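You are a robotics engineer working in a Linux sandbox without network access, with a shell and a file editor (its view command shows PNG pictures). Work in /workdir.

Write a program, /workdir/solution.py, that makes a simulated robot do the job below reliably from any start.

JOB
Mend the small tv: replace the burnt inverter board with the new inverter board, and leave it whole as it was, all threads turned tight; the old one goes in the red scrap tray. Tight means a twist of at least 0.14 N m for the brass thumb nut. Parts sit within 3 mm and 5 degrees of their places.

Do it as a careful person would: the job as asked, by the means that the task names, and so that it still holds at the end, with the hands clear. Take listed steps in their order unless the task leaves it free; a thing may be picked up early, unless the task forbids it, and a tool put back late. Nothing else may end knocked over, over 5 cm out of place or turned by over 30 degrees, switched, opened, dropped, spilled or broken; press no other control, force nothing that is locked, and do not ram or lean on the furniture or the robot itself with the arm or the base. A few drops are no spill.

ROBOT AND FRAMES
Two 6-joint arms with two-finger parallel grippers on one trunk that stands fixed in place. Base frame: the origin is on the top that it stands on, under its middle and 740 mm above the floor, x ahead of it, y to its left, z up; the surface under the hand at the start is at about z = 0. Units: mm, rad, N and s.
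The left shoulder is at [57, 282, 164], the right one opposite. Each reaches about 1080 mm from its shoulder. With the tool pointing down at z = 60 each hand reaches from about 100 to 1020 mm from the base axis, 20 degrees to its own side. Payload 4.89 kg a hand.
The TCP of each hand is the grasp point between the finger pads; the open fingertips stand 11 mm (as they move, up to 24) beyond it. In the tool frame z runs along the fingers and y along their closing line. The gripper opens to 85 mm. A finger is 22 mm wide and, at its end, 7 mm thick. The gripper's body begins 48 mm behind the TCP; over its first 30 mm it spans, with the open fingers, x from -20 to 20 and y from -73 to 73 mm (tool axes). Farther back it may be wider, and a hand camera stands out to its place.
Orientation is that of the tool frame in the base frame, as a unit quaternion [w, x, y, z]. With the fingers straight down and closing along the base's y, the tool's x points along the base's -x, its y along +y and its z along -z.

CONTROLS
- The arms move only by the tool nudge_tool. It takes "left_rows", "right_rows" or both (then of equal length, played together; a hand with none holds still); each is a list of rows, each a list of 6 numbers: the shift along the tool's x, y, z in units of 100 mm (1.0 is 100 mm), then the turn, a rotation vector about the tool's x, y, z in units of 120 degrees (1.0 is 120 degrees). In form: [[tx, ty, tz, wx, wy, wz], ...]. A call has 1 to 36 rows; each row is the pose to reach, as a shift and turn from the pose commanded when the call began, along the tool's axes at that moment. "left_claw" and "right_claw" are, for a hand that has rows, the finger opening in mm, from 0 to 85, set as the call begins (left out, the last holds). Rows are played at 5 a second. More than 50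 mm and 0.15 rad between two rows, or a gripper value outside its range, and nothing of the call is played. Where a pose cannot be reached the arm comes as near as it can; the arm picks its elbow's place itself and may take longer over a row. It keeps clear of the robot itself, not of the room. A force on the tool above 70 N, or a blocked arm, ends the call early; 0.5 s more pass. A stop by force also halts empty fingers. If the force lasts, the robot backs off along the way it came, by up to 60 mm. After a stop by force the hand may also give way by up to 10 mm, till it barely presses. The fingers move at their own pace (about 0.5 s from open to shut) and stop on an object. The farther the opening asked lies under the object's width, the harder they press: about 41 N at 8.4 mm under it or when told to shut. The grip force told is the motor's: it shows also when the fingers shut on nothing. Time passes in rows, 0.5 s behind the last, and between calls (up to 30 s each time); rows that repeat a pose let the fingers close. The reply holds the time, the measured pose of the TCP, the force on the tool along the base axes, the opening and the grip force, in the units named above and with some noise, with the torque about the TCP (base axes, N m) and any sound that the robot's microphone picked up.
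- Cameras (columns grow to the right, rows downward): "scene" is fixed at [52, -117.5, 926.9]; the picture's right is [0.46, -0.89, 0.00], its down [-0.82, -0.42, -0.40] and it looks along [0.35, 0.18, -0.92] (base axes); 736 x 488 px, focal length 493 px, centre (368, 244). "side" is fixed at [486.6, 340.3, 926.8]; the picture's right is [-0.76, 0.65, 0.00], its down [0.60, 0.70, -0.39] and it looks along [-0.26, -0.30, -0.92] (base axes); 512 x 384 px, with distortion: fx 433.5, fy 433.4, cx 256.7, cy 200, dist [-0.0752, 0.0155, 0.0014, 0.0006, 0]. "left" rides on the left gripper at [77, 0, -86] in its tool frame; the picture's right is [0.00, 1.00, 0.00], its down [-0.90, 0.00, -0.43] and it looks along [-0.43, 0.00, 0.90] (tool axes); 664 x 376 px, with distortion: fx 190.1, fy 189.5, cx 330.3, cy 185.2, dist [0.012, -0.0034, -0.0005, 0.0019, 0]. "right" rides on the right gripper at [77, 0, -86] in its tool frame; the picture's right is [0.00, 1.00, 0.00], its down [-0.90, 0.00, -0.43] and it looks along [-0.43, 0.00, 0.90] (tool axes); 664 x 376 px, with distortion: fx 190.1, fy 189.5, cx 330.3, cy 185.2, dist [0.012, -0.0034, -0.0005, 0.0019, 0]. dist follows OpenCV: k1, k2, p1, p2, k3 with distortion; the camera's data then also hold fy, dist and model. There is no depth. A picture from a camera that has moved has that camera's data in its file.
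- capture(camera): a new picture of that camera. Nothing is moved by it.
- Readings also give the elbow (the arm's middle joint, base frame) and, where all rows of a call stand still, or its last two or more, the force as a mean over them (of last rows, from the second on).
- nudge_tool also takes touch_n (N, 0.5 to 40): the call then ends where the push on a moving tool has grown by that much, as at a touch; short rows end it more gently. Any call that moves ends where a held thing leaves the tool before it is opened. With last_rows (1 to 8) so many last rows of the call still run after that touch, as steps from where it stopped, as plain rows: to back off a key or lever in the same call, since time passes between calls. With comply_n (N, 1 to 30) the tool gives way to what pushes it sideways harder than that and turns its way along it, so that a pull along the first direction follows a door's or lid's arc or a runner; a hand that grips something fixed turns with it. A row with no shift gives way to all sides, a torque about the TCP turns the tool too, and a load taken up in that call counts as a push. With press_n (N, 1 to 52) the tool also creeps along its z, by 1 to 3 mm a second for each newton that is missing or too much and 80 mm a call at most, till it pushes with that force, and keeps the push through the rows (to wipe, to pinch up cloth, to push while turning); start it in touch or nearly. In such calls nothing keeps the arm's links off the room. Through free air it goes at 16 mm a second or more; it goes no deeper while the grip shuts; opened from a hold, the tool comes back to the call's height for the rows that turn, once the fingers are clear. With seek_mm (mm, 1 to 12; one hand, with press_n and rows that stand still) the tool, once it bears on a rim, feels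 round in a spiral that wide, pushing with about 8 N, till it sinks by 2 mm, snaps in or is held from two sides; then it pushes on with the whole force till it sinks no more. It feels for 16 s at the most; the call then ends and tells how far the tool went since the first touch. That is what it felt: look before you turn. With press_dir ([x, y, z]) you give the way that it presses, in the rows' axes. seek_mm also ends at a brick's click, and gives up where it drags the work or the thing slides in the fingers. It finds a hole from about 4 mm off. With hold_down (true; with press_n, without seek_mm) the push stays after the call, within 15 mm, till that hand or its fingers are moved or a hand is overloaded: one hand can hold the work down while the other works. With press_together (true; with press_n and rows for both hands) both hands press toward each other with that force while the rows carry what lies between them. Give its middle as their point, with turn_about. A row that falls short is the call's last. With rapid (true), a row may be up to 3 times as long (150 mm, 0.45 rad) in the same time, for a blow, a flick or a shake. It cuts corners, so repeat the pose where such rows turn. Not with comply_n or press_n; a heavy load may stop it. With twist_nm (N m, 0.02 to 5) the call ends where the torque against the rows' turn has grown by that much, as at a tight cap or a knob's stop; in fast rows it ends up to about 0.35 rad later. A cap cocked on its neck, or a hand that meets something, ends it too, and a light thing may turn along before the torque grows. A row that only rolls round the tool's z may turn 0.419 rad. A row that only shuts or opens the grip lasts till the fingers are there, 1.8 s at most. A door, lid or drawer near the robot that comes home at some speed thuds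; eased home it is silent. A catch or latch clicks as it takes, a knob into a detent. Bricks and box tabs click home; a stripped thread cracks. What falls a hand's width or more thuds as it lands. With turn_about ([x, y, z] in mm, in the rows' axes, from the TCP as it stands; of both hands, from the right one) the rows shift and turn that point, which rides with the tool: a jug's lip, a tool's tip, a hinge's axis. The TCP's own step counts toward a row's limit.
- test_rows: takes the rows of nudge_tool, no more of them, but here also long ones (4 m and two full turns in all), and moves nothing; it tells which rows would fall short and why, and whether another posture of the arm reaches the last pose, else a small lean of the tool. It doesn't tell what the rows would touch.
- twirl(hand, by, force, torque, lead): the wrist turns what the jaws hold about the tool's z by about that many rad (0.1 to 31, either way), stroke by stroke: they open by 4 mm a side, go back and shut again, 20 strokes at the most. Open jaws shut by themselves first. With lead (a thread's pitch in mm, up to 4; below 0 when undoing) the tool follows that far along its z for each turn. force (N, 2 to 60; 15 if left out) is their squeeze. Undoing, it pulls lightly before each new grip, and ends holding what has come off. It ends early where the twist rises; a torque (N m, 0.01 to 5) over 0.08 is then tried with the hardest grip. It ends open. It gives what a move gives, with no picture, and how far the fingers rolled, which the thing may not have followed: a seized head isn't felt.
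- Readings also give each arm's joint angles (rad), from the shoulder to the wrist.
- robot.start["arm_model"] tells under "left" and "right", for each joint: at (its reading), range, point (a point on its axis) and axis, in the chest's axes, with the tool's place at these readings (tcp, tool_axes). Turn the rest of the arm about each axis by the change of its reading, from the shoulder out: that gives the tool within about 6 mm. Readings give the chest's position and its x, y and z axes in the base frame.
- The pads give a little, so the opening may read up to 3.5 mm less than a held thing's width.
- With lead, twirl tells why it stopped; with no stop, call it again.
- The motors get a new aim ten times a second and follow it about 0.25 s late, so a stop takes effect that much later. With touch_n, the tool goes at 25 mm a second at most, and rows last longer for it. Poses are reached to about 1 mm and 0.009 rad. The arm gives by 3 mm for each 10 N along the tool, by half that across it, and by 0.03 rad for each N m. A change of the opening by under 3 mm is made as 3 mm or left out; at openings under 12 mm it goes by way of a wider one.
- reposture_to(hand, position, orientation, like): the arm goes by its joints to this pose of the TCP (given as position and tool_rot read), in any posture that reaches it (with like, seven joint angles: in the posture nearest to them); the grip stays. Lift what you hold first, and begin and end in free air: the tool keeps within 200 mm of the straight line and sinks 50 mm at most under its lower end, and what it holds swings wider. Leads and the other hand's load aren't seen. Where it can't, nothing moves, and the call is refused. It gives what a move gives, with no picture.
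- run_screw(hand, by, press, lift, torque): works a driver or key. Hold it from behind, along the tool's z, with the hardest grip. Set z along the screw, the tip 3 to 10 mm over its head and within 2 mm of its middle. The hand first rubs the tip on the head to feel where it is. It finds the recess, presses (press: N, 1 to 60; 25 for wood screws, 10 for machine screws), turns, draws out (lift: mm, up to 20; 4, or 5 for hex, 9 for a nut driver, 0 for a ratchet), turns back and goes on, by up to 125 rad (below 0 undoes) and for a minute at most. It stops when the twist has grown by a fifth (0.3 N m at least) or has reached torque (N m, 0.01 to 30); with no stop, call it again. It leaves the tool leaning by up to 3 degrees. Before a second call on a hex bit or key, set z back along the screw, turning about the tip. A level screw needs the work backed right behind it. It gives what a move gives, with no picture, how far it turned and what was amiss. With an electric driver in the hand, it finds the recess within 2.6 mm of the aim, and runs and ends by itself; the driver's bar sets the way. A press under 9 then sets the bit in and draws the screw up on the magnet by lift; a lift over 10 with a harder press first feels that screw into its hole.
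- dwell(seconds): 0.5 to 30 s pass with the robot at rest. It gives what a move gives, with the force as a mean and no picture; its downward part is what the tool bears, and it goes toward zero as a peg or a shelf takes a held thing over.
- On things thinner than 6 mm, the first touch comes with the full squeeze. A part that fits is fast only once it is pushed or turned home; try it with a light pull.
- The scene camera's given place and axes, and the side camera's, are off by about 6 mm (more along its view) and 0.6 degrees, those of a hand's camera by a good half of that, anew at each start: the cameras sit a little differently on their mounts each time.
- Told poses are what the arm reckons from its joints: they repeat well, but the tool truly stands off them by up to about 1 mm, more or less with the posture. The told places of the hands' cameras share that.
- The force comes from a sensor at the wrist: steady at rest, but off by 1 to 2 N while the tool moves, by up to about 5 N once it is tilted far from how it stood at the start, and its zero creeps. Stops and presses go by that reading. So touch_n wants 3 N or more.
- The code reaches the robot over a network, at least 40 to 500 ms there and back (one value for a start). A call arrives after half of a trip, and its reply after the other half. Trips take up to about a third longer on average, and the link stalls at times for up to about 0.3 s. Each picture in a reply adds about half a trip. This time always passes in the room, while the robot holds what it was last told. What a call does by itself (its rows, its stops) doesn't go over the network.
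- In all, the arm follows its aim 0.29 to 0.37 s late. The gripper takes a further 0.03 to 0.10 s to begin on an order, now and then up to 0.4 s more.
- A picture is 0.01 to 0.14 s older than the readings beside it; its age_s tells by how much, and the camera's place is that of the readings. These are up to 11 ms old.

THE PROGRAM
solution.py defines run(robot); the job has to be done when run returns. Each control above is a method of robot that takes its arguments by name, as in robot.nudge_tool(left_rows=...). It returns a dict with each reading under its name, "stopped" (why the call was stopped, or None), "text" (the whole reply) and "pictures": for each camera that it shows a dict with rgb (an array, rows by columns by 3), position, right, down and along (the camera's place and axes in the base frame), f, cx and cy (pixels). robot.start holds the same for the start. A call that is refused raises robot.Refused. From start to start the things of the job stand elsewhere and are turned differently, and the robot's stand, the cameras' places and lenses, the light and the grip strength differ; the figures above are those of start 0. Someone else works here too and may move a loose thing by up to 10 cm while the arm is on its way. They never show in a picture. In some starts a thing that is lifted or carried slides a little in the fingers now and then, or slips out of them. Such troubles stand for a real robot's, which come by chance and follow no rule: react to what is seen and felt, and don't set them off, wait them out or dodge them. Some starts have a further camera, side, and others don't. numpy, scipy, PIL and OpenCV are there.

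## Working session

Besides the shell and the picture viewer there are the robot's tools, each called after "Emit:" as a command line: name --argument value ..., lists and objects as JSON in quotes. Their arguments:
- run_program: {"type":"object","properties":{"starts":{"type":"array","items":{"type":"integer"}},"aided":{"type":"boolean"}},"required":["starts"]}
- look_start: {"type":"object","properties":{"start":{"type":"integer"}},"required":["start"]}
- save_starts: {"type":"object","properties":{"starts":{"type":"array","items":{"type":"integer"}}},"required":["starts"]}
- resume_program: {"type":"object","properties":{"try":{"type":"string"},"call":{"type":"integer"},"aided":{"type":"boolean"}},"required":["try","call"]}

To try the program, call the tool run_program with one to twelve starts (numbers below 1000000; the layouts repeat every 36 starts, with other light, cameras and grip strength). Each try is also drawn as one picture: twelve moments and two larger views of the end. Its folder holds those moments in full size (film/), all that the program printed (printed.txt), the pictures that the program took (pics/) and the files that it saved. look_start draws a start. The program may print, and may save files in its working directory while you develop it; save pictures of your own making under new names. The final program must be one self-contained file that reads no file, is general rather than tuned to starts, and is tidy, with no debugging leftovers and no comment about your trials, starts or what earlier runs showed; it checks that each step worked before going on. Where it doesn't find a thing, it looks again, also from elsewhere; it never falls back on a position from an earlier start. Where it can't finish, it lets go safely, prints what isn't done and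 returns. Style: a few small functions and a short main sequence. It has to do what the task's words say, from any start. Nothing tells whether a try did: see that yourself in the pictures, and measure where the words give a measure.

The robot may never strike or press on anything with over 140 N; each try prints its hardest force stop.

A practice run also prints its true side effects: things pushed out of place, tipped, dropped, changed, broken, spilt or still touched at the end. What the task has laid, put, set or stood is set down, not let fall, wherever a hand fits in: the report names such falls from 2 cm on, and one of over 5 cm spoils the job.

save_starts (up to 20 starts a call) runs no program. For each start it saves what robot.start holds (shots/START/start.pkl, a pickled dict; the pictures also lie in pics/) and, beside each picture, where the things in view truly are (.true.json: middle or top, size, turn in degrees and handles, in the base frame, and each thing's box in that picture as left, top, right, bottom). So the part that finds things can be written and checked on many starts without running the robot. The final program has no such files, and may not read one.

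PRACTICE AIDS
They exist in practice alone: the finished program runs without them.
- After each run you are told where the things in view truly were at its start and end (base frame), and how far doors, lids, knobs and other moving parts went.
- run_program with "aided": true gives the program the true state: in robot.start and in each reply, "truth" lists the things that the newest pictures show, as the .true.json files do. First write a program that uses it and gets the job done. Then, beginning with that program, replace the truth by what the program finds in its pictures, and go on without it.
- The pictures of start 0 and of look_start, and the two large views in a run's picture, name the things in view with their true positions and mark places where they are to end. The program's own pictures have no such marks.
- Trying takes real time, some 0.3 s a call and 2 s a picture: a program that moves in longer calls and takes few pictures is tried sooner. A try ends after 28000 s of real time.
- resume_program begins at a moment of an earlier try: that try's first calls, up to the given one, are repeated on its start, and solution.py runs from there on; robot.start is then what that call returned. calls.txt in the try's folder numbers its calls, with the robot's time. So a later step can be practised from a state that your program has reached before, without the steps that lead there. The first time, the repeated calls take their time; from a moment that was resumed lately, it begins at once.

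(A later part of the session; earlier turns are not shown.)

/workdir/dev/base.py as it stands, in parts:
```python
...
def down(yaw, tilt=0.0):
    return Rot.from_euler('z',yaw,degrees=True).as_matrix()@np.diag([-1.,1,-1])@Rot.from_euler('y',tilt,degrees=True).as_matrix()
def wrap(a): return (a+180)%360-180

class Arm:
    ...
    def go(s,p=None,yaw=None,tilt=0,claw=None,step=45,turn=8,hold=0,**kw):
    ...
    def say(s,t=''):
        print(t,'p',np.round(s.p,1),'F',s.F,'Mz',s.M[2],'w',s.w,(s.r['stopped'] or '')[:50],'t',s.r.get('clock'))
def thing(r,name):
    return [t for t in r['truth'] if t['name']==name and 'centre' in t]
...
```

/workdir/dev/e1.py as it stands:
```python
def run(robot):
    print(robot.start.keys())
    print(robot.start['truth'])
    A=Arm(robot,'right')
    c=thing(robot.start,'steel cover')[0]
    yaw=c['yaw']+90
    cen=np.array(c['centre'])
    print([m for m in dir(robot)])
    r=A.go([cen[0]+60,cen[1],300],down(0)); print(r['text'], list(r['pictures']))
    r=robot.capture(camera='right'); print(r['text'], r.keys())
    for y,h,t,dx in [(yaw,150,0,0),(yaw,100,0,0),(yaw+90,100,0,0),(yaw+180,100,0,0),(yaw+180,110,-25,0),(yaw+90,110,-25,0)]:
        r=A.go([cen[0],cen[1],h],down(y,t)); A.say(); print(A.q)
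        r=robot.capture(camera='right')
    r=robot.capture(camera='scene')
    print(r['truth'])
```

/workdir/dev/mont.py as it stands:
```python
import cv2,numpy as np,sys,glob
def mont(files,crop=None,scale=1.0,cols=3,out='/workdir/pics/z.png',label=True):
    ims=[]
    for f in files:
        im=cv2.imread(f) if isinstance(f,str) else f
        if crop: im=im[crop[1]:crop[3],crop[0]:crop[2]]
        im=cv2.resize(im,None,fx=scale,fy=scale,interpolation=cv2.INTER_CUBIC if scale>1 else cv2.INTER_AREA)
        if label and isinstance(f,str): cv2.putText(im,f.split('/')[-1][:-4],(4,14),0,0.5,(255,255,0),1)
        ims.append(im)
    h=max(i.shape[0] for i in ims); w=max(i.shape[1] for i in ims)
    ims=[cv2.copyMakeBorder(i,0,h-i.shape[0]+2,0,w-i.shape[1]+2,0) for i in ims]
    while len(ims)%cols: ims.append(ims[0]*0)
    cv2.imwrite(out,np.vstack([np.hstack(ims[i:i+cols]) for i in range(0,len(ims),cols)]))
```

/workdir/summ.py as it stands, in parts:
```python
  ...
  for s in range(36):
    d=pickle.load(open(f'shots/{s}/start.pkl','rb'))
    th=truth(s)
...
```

View /workdir/pics/z.png

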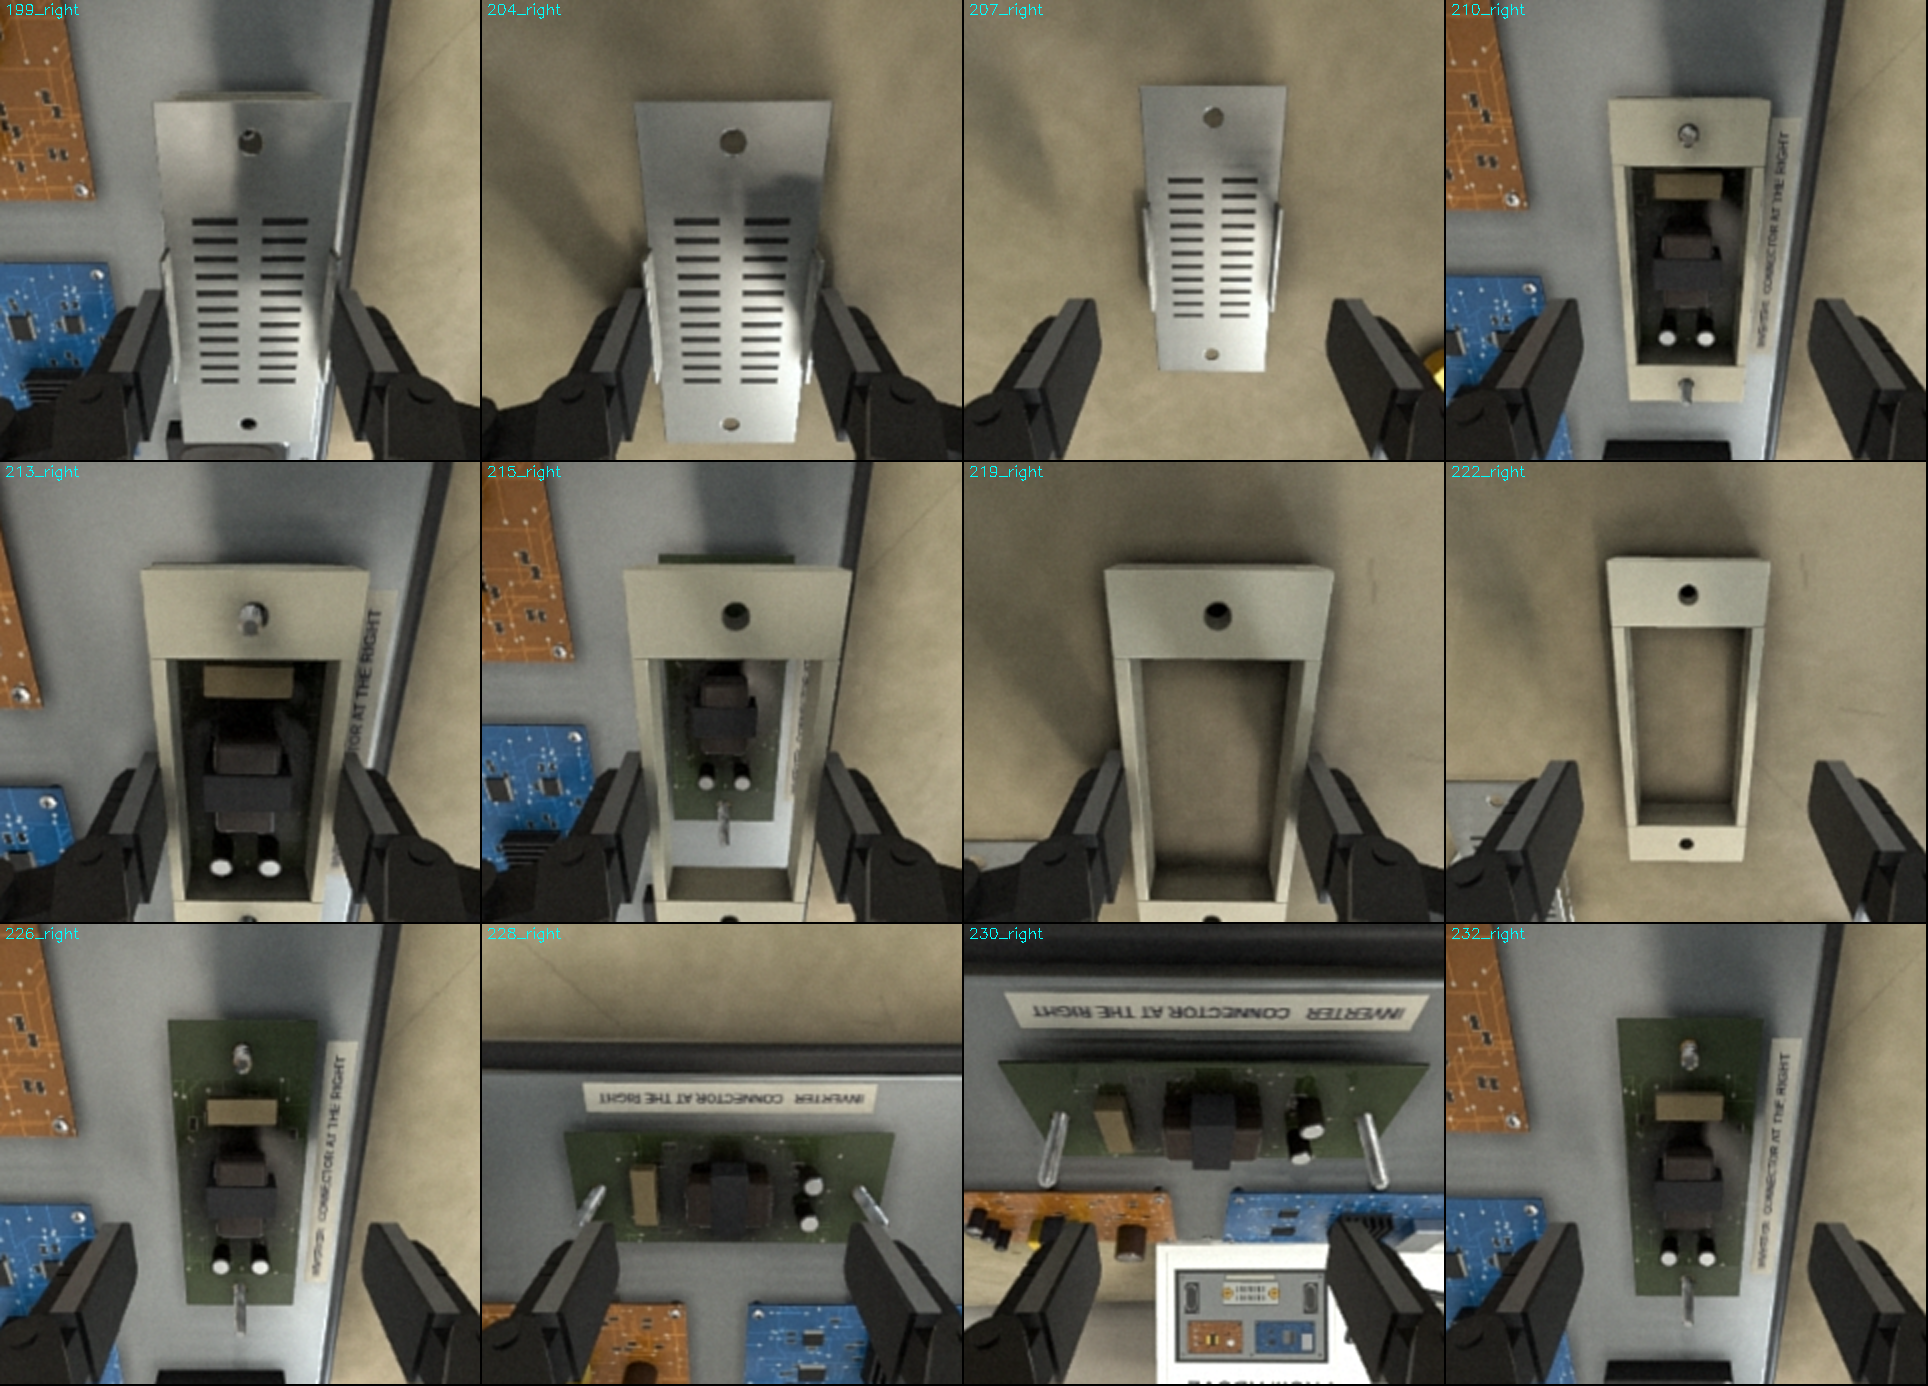

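```bash
cd /workdir; cat > dev/cam.py <<'E'
import numpy as np, cv2, json, pickle
def load(path):
    d=json.load(open(path[:-4]+'.json')); d['rgb']=cv2.imread(path)[:,:,::-1].copy()
    for k in ('position','right','down','along'): d[k]=np.array(d[k],float)
    return d
def proj(p,X):
    R=np.array([p['right'],p['down'],p['along']]); c=(X-p['position'])@R.T
    z=np.where(c[...,2]>1,c[...,2],np.nan); x=c[...,0]/z; y=c[...,1]/z
    k1,k2,p1,p2,k3=p.get('dist',[0]*5); r2=x*x+y*y; g=1+k1*r2+k2*r2*r2+k3*r2**3
    g=np.where(r2<5,g,np.nan)
    return np.stack([p['cx']+p['f']*(x*g+2*p1*x*y+p2*(r2+2*x*x)),p['cy']+p.get('fy',p['f'])*(y*g+p1*(r2+2*y*y)+2*p2*x*y)],-1)
def ortho(p,X):
    uv=np.nan_to_num(proj(p,X),nan=-9).astype(np.float32)
    return cv2.remap(p['rgb'],uv[...,0],uv[...,1],cv2.INTER_CUBIC)
E
python3 - <<'E'
import sys; sys.path.insert(0,'dev')
from cam import *; from mont import *
ims=[]
xs=np.arange(900,-400,-5.); ys=np.arange(950,-1000,-5.)
X=np.stack([*np.meshgrid(xs,ys,indexing='ij'),np.zeros((len(xs),len(ys)))],-1)
for s in range(36):
    d=pickle.load(open(f'shots/{s}/start.pkl','rb'))
    o=[ortho(p,X).astype(float) for k,p in d['pictures'].items()]
    sc=[np.where((i.sum(-1)>0),1+(((i[...,0]-i[...,2])/(i.sum(-1)+1)>0.05)&((i[...,0]-i[...,1])/(i.sum(-1)+1)<0.07))*1.0,0)-0.01*k for k,i in enumerate(o)]
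    b=np.argmax(sc,0); im=np.take_along_axis(np.array(o),b[None,...,None],0)[0].astype(np.uint8)[:,:,::-1].copy()
    for y in (420,-420): cv2.circle(im,(int((950-y)/5),int((900-60)/5)),15,(0,0,255),1)
    for y in (600,-600): cv2.line(im,(int((950-y)/5),0),(int((950-y)/5),260),(255,255,0),1)
    cv2.putText(im,str(s),(4,16),0,0.6,(0,255,255),2)
    ims.append(im)
mont(ims,scale=0.85,cols=6)
E
```

```text
(no output)
```

View /workdir/pics/z.png

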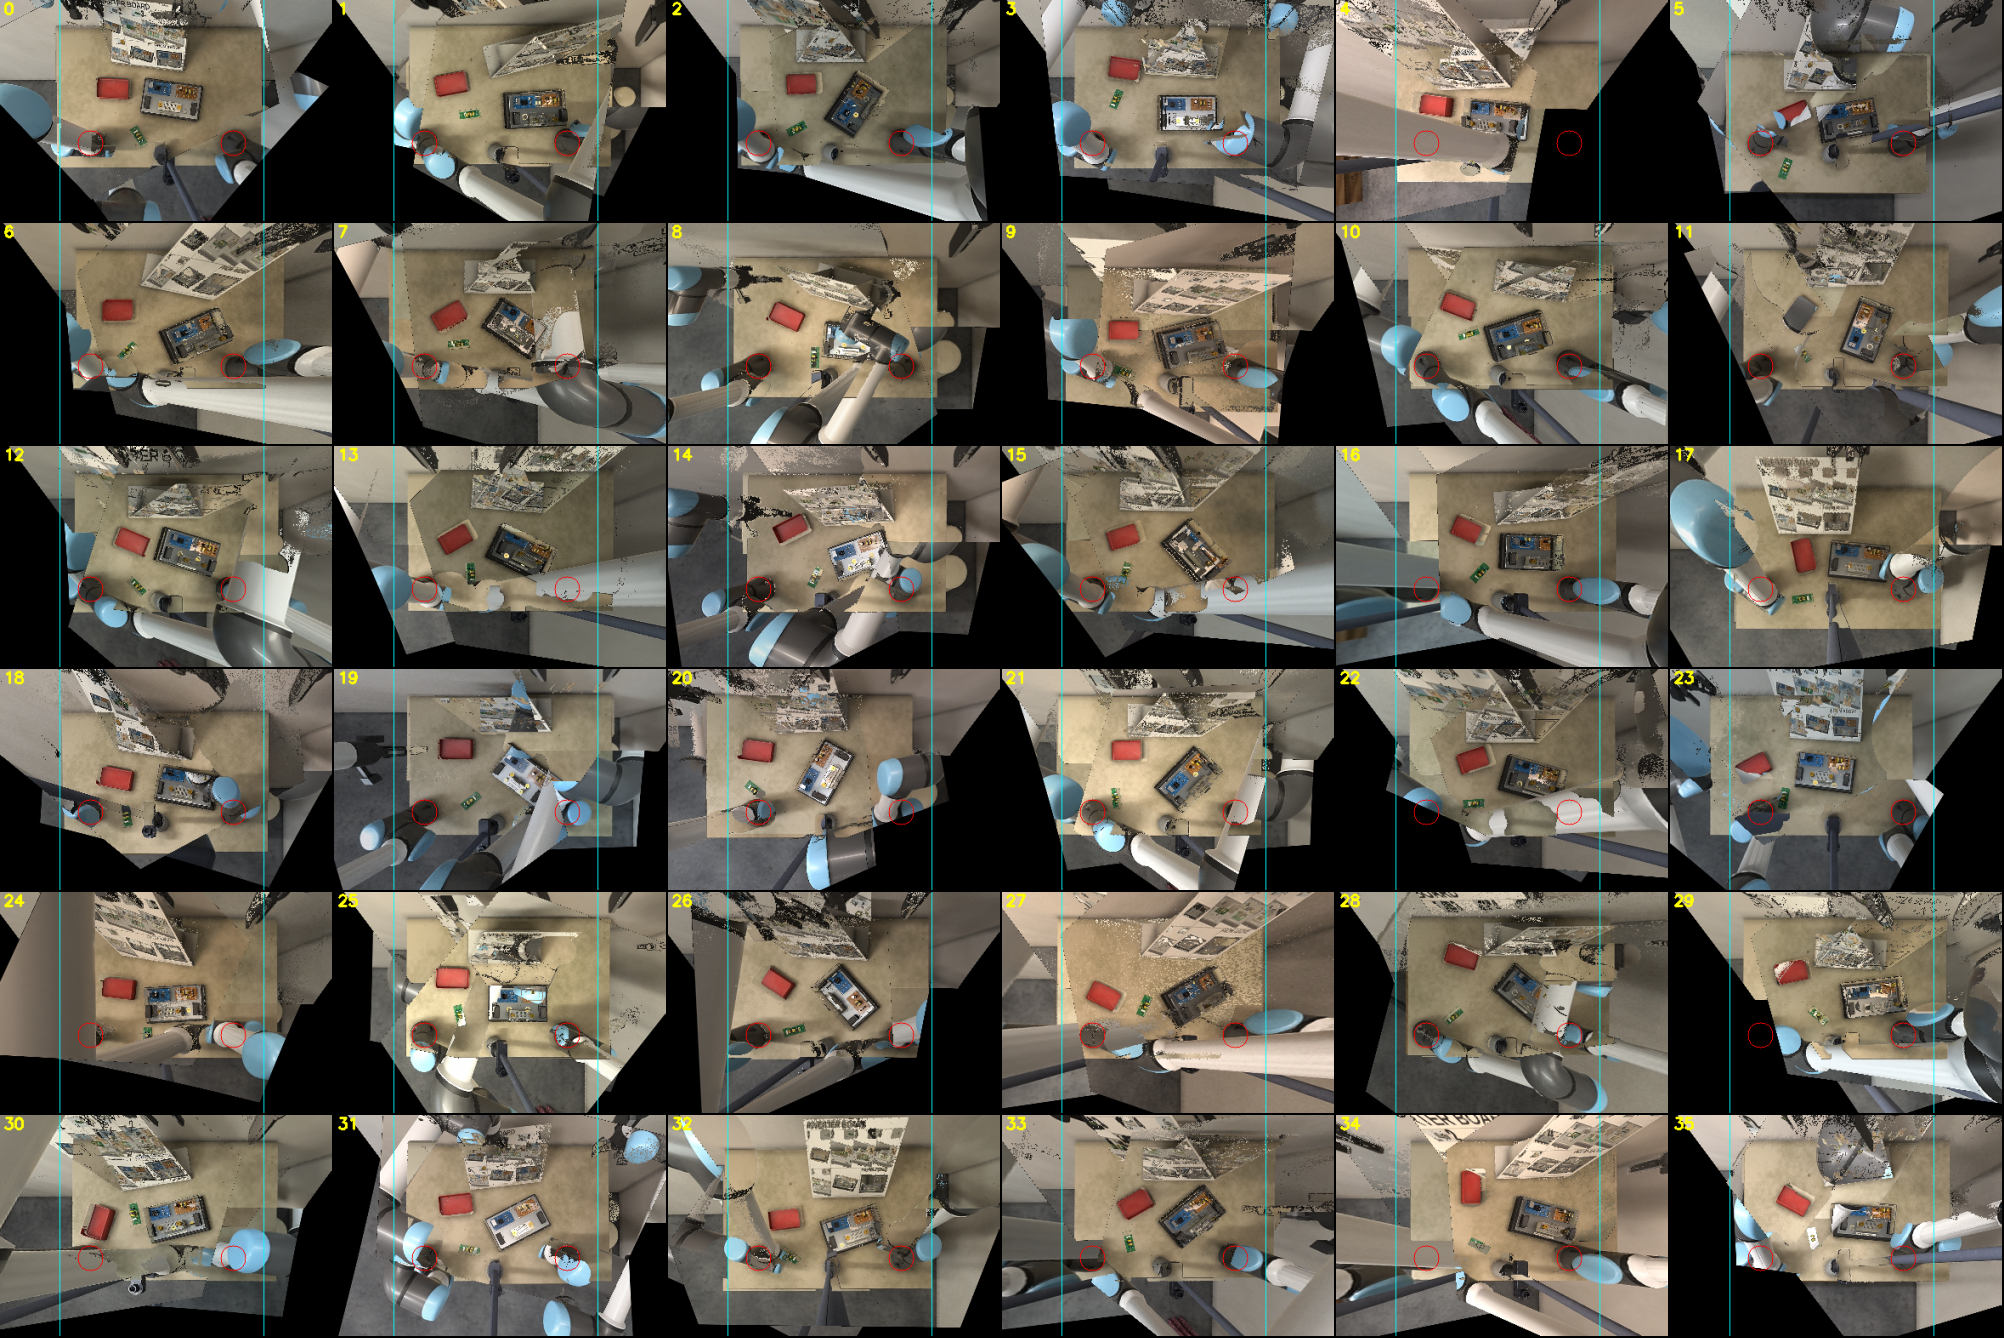

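```bash
cd /workdir; cat > dev/e6.py <<'E'
BASE={'left':np.array([60.,420]),'right':np.array([60.,-420])}
def plane(name,p):
    d=np.array(p[:2])-BASE[name]; s=1 if name=='left' else -1
    return np.degrees(np.arctan2(d[1],d[0])+s*np.arcsin(min(1,130/np.hypot(*d))))
def test(A,poses):
    rows=[list(np.r_[A.Ra.T@(np.array(p)-A.aim)/100,Rot.from_matrix(A.Ra.T@down(y)).as_rotvec()/np.radians(120)]) for p,y in poses]
    try: return A.robot.test_rows(**{A.name+'_rows':rows})
    except A.robot.Refused as e: return {'text':'refused '+str(e)}
def main(robot):
    A=Arm(robot,'right'); L=Arm(robot,'left')
    L.go([*L.aim[:2],400]); A.go([*A.aim[:2],400]); L.go([400,330,400],0); A.go([330,-200,400],0)
    robot.capture(camera='right'); robot.capture(camera='left')
    A.go([330,-200,150],150)
    for p in [(203,-271,82),(224,-284,82),(187,-223,82),(152,-189,82),(138,-49,82),(147,55,82),(141,-54,82),(190,-280,82)]:
        f=plane('right',p)
        r=test(A,[((330,-200,150),f+160)]+[(p,f-q) for q in range(-160,161,20)])
        print(p,round(np.hypot(*(p[:2]-BASE['right']))),r['text'][:600])
    print(r.keys())
    A.go([330,-200,300],90)
    for f in (0,30,60,90,120,150):
        a=np.radians(f); L.go([60+330*np.cos(a)+130*np.sin(a),420+330*np.sin(a)-130*np.cos(a),550],f)
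    L.say(); print(L.q)
    A.go([170,170,380],90); robot.capture(camera='right'); robot.capture(camera='scene'); robot.capture(camera='side')
    A.go([200,0,200],90); robot.capture(camera='right')
    A.go([200,0,150],180); robot.capture(camera='right')
    A.go([200,150,150],90)
    for (x,y,yw) in [(44,85,179),(110,88,0),(-46,160,73),(0,178,-82),(-83,266,-21),(187,432,52),(144,291,6),(44,247,-112),(79,131,45)]:
        f=plane('right',(x,y))
        for o in (0,180):
            yy=f+wrap(yw+o-f)
            r=test(A,[((200,150,150),(90+yy)/2),((200,150,150),yy),((x,y,150),yy),((x,y,28),yy)])
            print((x,y,yw+o),'q7',round(f-yy),r['text'][:300])
E
cat dev/base.py dev/e6.py > solution.py
```

```text
(no output)
```

Emit:
run_program --starts '[0]'

```text
start 0: the program ran to its end; ended at 36 s after 49 calls; force stops 0; side effects: none; picture: runs/008_start0/film.png
truly, at the start (base frame, mm): small television middle [320.0, -55.0, 32.0], turned -98.0 degrees; new inverter board middle [108.0, 137.0, 7.0], turned 31.0 degrees; insulating frame middle [270.0, -47.0, 46.0], turned -98.0 degrees; steel cover middle [270.0, -47.0, 59.0], turned -98.0 degrees; brass thumb nut middle [278.0, 4.0, 61.0], turned -98.0 degrees; brass thumb nut middle [263.0, -99.0, 61.0], turned -98.0 degrees; red scrap tray top [386.0, 283.0, 4.0], turned 88.0 degrees; leaflet middle [608.0, 73.0, 133.0], turned -97.0 degrees; red scrap tray middle [386.0, 283.0, 13.0], turned 88.0 degrees
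truly, at the end (base frame, mm): small television middle [320.0, -55.0, 32.0], turned -98.0 degrees; new inverter board middle [108.0, 137.0, 7.0], turned 31.0 degrees; insulating frame middle [270.0, -47.0, 46.0], turned -98.0 degrees; steel cover middle [270.0, -47.0, 59.0], turned -98.0 degrees; brass thumb nut middle [278.0, 4.0, 61.0], turned -98.0 degrees; brass thumb nut middle [263.0, -99.0, 61.0], turned -98.0 degrees; burnt inverter board middle [270.0, -47.0, 44.0], turned -98.0 degrees; red scrap tray top [386.0, 283.0, 4.0], turned 88.0 degrees; red scrap tray middle [386.0, 283.0, 13.0], turned 88.0 degrees; leaflet middle [608.0, 73.0, 133.0], turned -97.0 degrees
 24.1
[-2.627, -0.234, 0.0, 1.22, 0.986, 1.573, -0.01]
(44, 85, 179) q7 -102 right hand would fall short: row 4 (row 4: the arm would meet the robot's body; short by 33.0 mm and 0.0 rad; no clear posture reaches the last pose from here)
(44, 85, 359) q7 78 right hand would fall short: row 4 (row 4: the arm would meet the robot's body; short by 33.0 mm and 0.0 rad; no clear posture reaches the last pose from here)
(110, 88, 0) q7 70 every row is in reach
(110, 88, 180) q7 -110 every row is in reach
(-46, 160, 73) q7 15 right hand would fall short: row 3, 4 (row 3: the arm would meet the robot's body; short by 43.0 mm and 0.0 rad; no clear posture reaches the last pose from here; it does with the tool turned by [-0.07, -0.244, 0.0] rad about the base axes)
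(-46, 160, 253) q7 -165 right hand would fall short: row 2, 3, 4 (row 2: joint 6 at its end (1 is at the shoulder); short by 2.0 mm and 0.244 rad; no clear posture reaches the last pose from here; it does with the tool turned by [0.07, 0.244, 0.0] rad about the base axes)
(0, 178, -82) q7 165 every row is in reach
(0, 178, 98) q7 -15 every row is in reach
(-83, 266, -21) q7 112 every row is in reach
(-83, 266, 159) q7 -68 every row is in reach
(187, 432, 52) q7 21 right hand would fall short: row 3, 4 (row 3: the arm would meet the other arm; short by 96.0 mm and 0.0 rad; no clear posture reaches the last pose from here)
(187, 432, 232) q7 -159 right hand would fall short: row 3, 4 (row 3: the arm would meet the other arm; short by 96.0 mm and 0.0 rad; no clear posture reaches the last pose from here)
(144, 291, 6) q7 67 right hand would fall short: row 4 (row 4: the arm would meet the robot's body; short by 48.0 mm and 0.0 rad; no clear posture reaches the last pose from here; it does with the tool turned by [0.157, 0.209, 0.0] rad about the base axes)
(144, 291, 186) q7 -113 right hand would fall short: row 4 (row 4: the arm would meet the robot's body; short by 48.0 mm and 0.0 rad; no clear posture reaches the last pose from here; it does with the tool turned by [0.262, 0.035, 0.0] rad about the base axes)
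(44, 247, -112) q7 -168 right hand would fall short: row 2, 3 (row 2: joint 6 at its end (1 is at the shoulder); short by 1.0 mm and 0.157 rad; another posture of the arm reaches the last pose)
(44, 247, 68) q7 12 every row is in reach
(79, 131, 45) q7 29 every row is in reach
(79, 131, 225) q7 -151 every row is in reach
real 40 {'nudge_tool': (16, 21.9), 'capture': (7, 5.4), 'test_rows': (26, 13.2)}
```

```bash
cd /workdir; d=$(ls -d runs/* | tail -1); head -c 4500 $d/printed.txt; python3 -c "
import sys; sys.path.insert(0,'dev')
from mont import *
f=[x for x in sorted(glob.glob('$d/pics/*.png')) if '000_' not in x]; print(f[0],len(f))
mont(f[:4]+f[5:],None,0.9,3)"
```

```text
(203, -271, 82) 207 right hand would fall short: row 5, 6, 7, 8, 9, 10, 11, 12, 13, 14, 15, 16, 17, 18 (row 5: the arm would meet the robot's body; short by 0.0 mm and 0.192 rad; another posture of the arm reaches the last pose)
(224, -284, 82) 213 right hand would fall short: row 9, 10, 11, 12, 13, 14, 15, 16, 17, 18 (row 9: the arm would meet the robot's body; short by 0.0 mm and 0.14 rad; another posture of the arm reaches the last pose)
(187, -223, 82) 234 right hand would fall short: row 13, 14, 15, 16, 17, 18 (row 13: joint 6 at its end (1 is at the shoulder); short by 2.0 mm and 2.182 rad; another posture of the arm reaches the last pose)
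(152, -189, 82) 249 right hand would fall short: row 1, 2, 14, 15, 16, 17, 18 (row 1: joint 6 at its end (1 is at the shoulder); short by 2.0 mm and 0.07 rad; another posture of the arm reaches the last pose)
(138, -49, 82) 379 right hand would fall short: row 1, 2, 15, 16, 17, 18 (row 1: joint 6 at its end (1 is at the shoulder); short by 1.0 mm and 0.454 rad; another posture of the arm reaches the last pose)
(147, 55, 82) 483 right hand would fall short: row 1, 2, 15, 16, 17, 18 (row 1: joint 6 at its end (1 is at the shoulder); short by 1.0 mm and 0.559 rad; another posture of the arm reaches the last pose)
(141, -54, 82) 375 right hand would fall short: row 1, 2, 15, 16, 17, 18 (row 1: joint 6 at its end (1 is at the shoulder); short by 1.0 mm and 0.436 rad; another posture of the arm reaches the last pose)
(190, -280, 82) 191 right hand would fall short: row 2, 3, 4, 5, 6, 7, 8, 9, 10, 11, 12, 13, 14, 15, 16, 17, 18 (row 2: the arm would meet the robot's body; short by 8.0 mm and 0.0 rad; no clear posture reaches the last pose from here; it does with the tool turned by [-0.244, -0.105, 0.0] rad about the base axes)
dict_keys(['stopped', 'text', 'right hand would fall short', 'pictures'])
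 p [-160.3  698.   551.4] F [-0.1  0.5 -0.4] Mz -0.01 w 85.0  t 24.1
[-2.627, -0.234, 0.0, 1.22, 0.986, 1.573, -0.01]
(44, 85, 179) q7 -102 right hand would fall short: row 4 (row 4: the arm would meet the robot's body; short by 33.0 mm and 0.0 rad; no clear posture reaches the last pose from here)
(44, 85, 359) q7 78 right hand would fall short: row 4 (row 4: the arm would meet the robot's body; short by 33.0 mm and 0.0 rad; no clear posture reaches the last pose from here)
(110, 88, 0) q7 70 every row is in reach
(110, 88, 180) q7 -110 every row is in reach
(-46, 160, 73) q7 15 right hand would fall short: row 3, 4 (row 3: the arm would meet the robot's body; short by 43.0 mm and 0.0 rad; no clear posture reaches the last pose from here; it does with the tool turned by [-0.07, -0.244, 0.0] rad about the base axes)
(-46, 160, 253) q7 -165 right hand would fall short: row 2, 3, 4 (row 2: joint 6 at its end (1 is at the shoulder); short by 2.0 mm and 0.244 rad; no clear posture reaches the last pose from here; it does with the tool turned by [0.07, 0.244, 0.0] rad about the base axes)
(0, 178, -82) q7 165 every row is in reach
(0, 178, 98) q7 -15 every row is in reach
(-83, 266, -21) q7 112 every row is in reach
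(-83, 266, 159) q7 -68 every row is in reach
(187, 432, 52) q7 21 right hand would fall short: row 3, 4 (row 3: the arm would meet the other arm; short by 96.0 mm and 0.0 rad; no clear posture reaches the last pose from here)
(187, 432, 232) q7 -159 right hand would fall short: row 3, 4 (row 3: the arm would meet the other arm; short by 96.0 mm and 0.0 rad; no clear posture reaches the last pose from here)
(144, 291, 6) q7 67 right hand would fall short: row 4 (row 4: the arm would meet the robot's body; short by 48.0 mm and 0.0 rad; no clear posture reaches the last pose from here; it does with the tool turned by [0.157, 0.209, 0.0] rad about the base axes)
(144, 291, 186) q7 -113 right hand would fall short: row 4 (row 4: the arm would meet the robot's body; short by 48.0 mm and 0.0 rad; no clear posture reaches the last pose from here; it does with the tool turned by [0.262, 0.035, 0.0] rad about the base axes)
(44, 247, -112) q7 -168 right hand would fall short: row 2, 3 (row 2: joint 6 at its end (1 is at the shoulder); short by 1.0 mm and 0.157 rad; another posture of the arm reaches the last pose)
(44, 247, 68) q7 12 every row is in reach
(79, 131, 45) q7 29 every row is in reach
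(79, 131, 225) q7 -151 every row is in reach
real 40 {'nudge_tool': (16, 21.9), 'capture': (7, 5.4), 'test_rows': (26, 13.2)}
runs/008_start0/pics/006_right.png 7
```

View /workdir/pics/z.png

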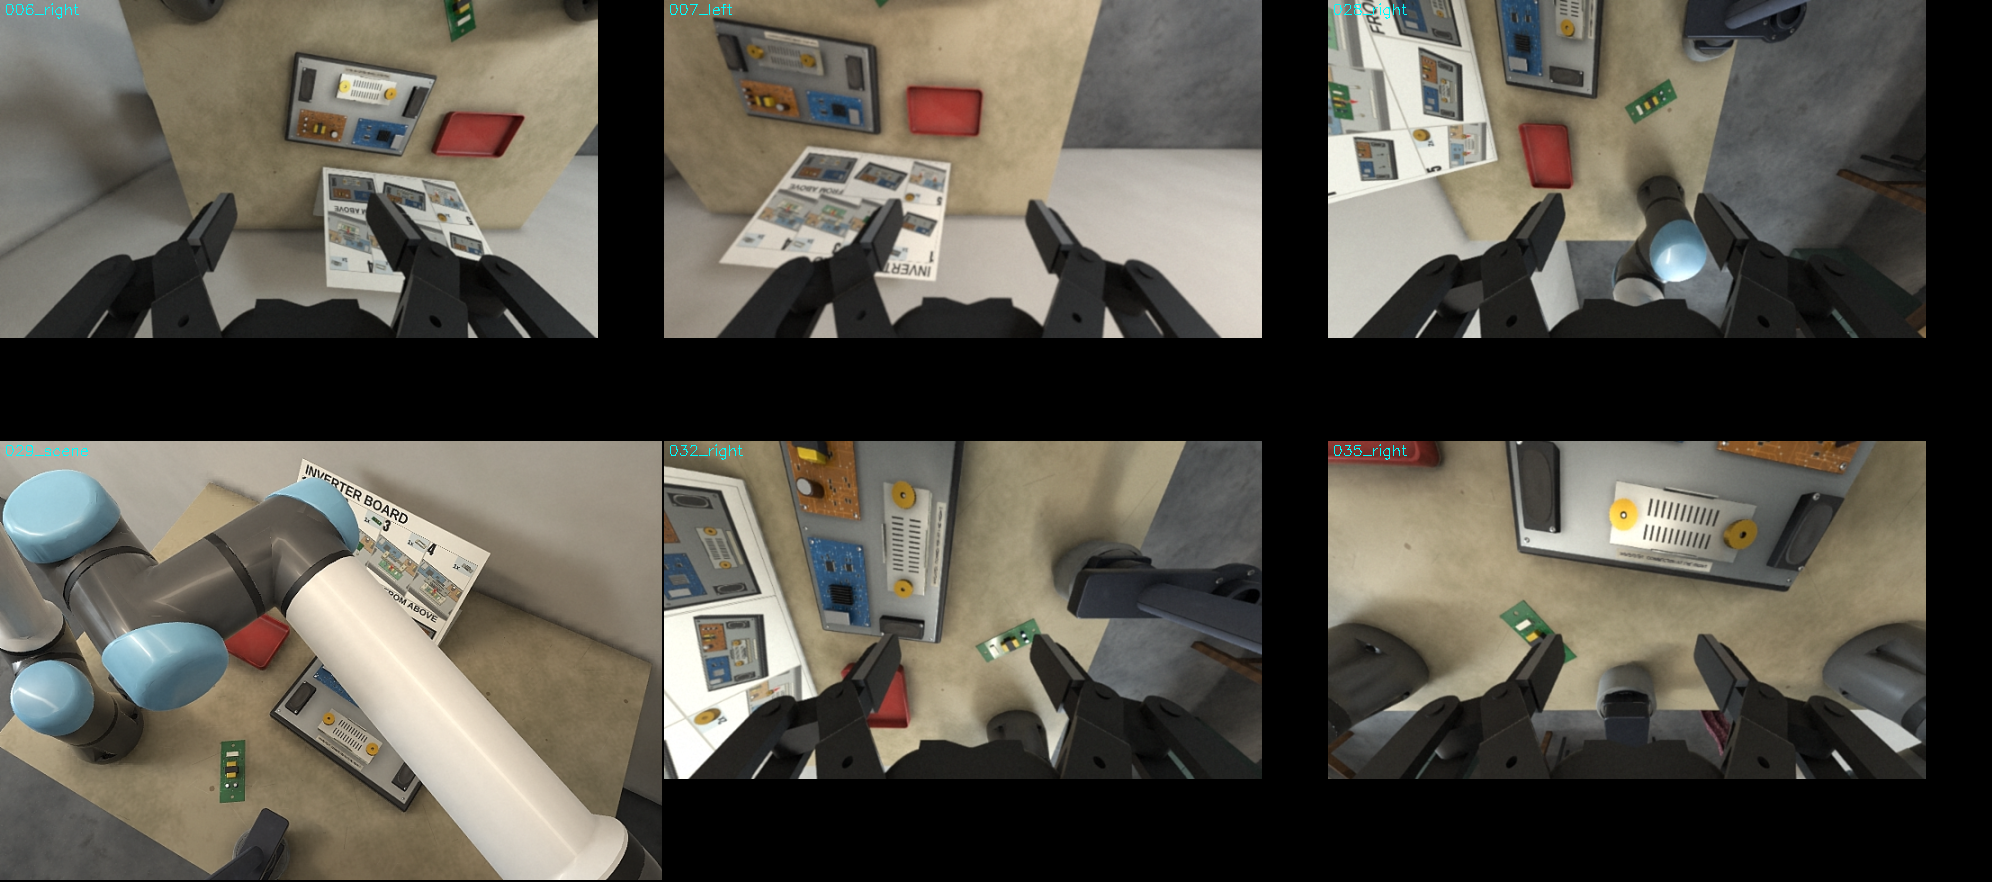

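```bash
cd /workdir; python3 - <<'E'
s=open('dev/e6.py').read()
open('dev/util.py','w').write(s[:s.index('def main')])
E
cat > dev/e7.py <<'E'
def polar(name,f,rho,z):
    a=np.radians(f); s=1 if name=='left' else -1
    return [*(BASE[name]+rho*np.array([np.cos(a),np.sin(a)])+s*130*np.array([np.sin(a),-np.cos(a)])),z]
def main(robot):
    A=Arm(robot,'right'); L=Arm(robot,'left'); cap=lambda: robot.capture(camera='left')
    th=robot.start['truth']
    L.go([*L.aim[:2],400]); A.go([*A.aim[:2],450]); L.go([330,300,400],0); cap()
    A.go(polar('right',30,300,680),30); print('R',A.q)
    L.go([250,0,380],-60); r=cap()
    c=thing(r,'steel cover')[0]; cen=np.array(c['centre'][:2]); print(c)
    f=plane('left',cen); err=[]
    for q,z in [(-135,130),(-45,130),(45,130),(135,130)]:
        L.go([*cen,z],f+q); err.append(L.p-L.aim); cap()
    L.go([*cen,200],c['yaw']); cap()
    L.go([*cen,100],c['yaw']); cap()
    for t in thing(r,'brass thumb nut'):
        p=(*t['centre'][:2],82); g=plane('left',p)
        print(p,test(L,[((*cen,100),(c['yaw']+g-165)/2)]+[(p,g+q) for q in range(-165,166,30)])['text'][:300])
    for k in range(10):
        L.go(L.aim+[0,0,1.5]); err.append(L.p-L.aim)
    print(np.round(err,1).tolist())
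    nb=[t for t in th if t['name']=='new inverter board']
    if nb:
        p=np.array(nb[0]['centre'][:2]); g=plane('left',p); L.go([250,100,200],g)
        for o in (0,180):
            yy=g+wrap(nb[0]['yaw']+o-g)
            print(p,o,round(yy-g),test(L,[((250,100,200),(g+yy)/2),((250,100,200),yy),((*p,130),yy),((*p,28),yy)])['text'][:300])
        L.go([280,180,250],180+g-60 if False else g+150); cap()
E
cat dev/base.py dev/util.py dev/e7.py > solution.py
```

```text
(no output)
```

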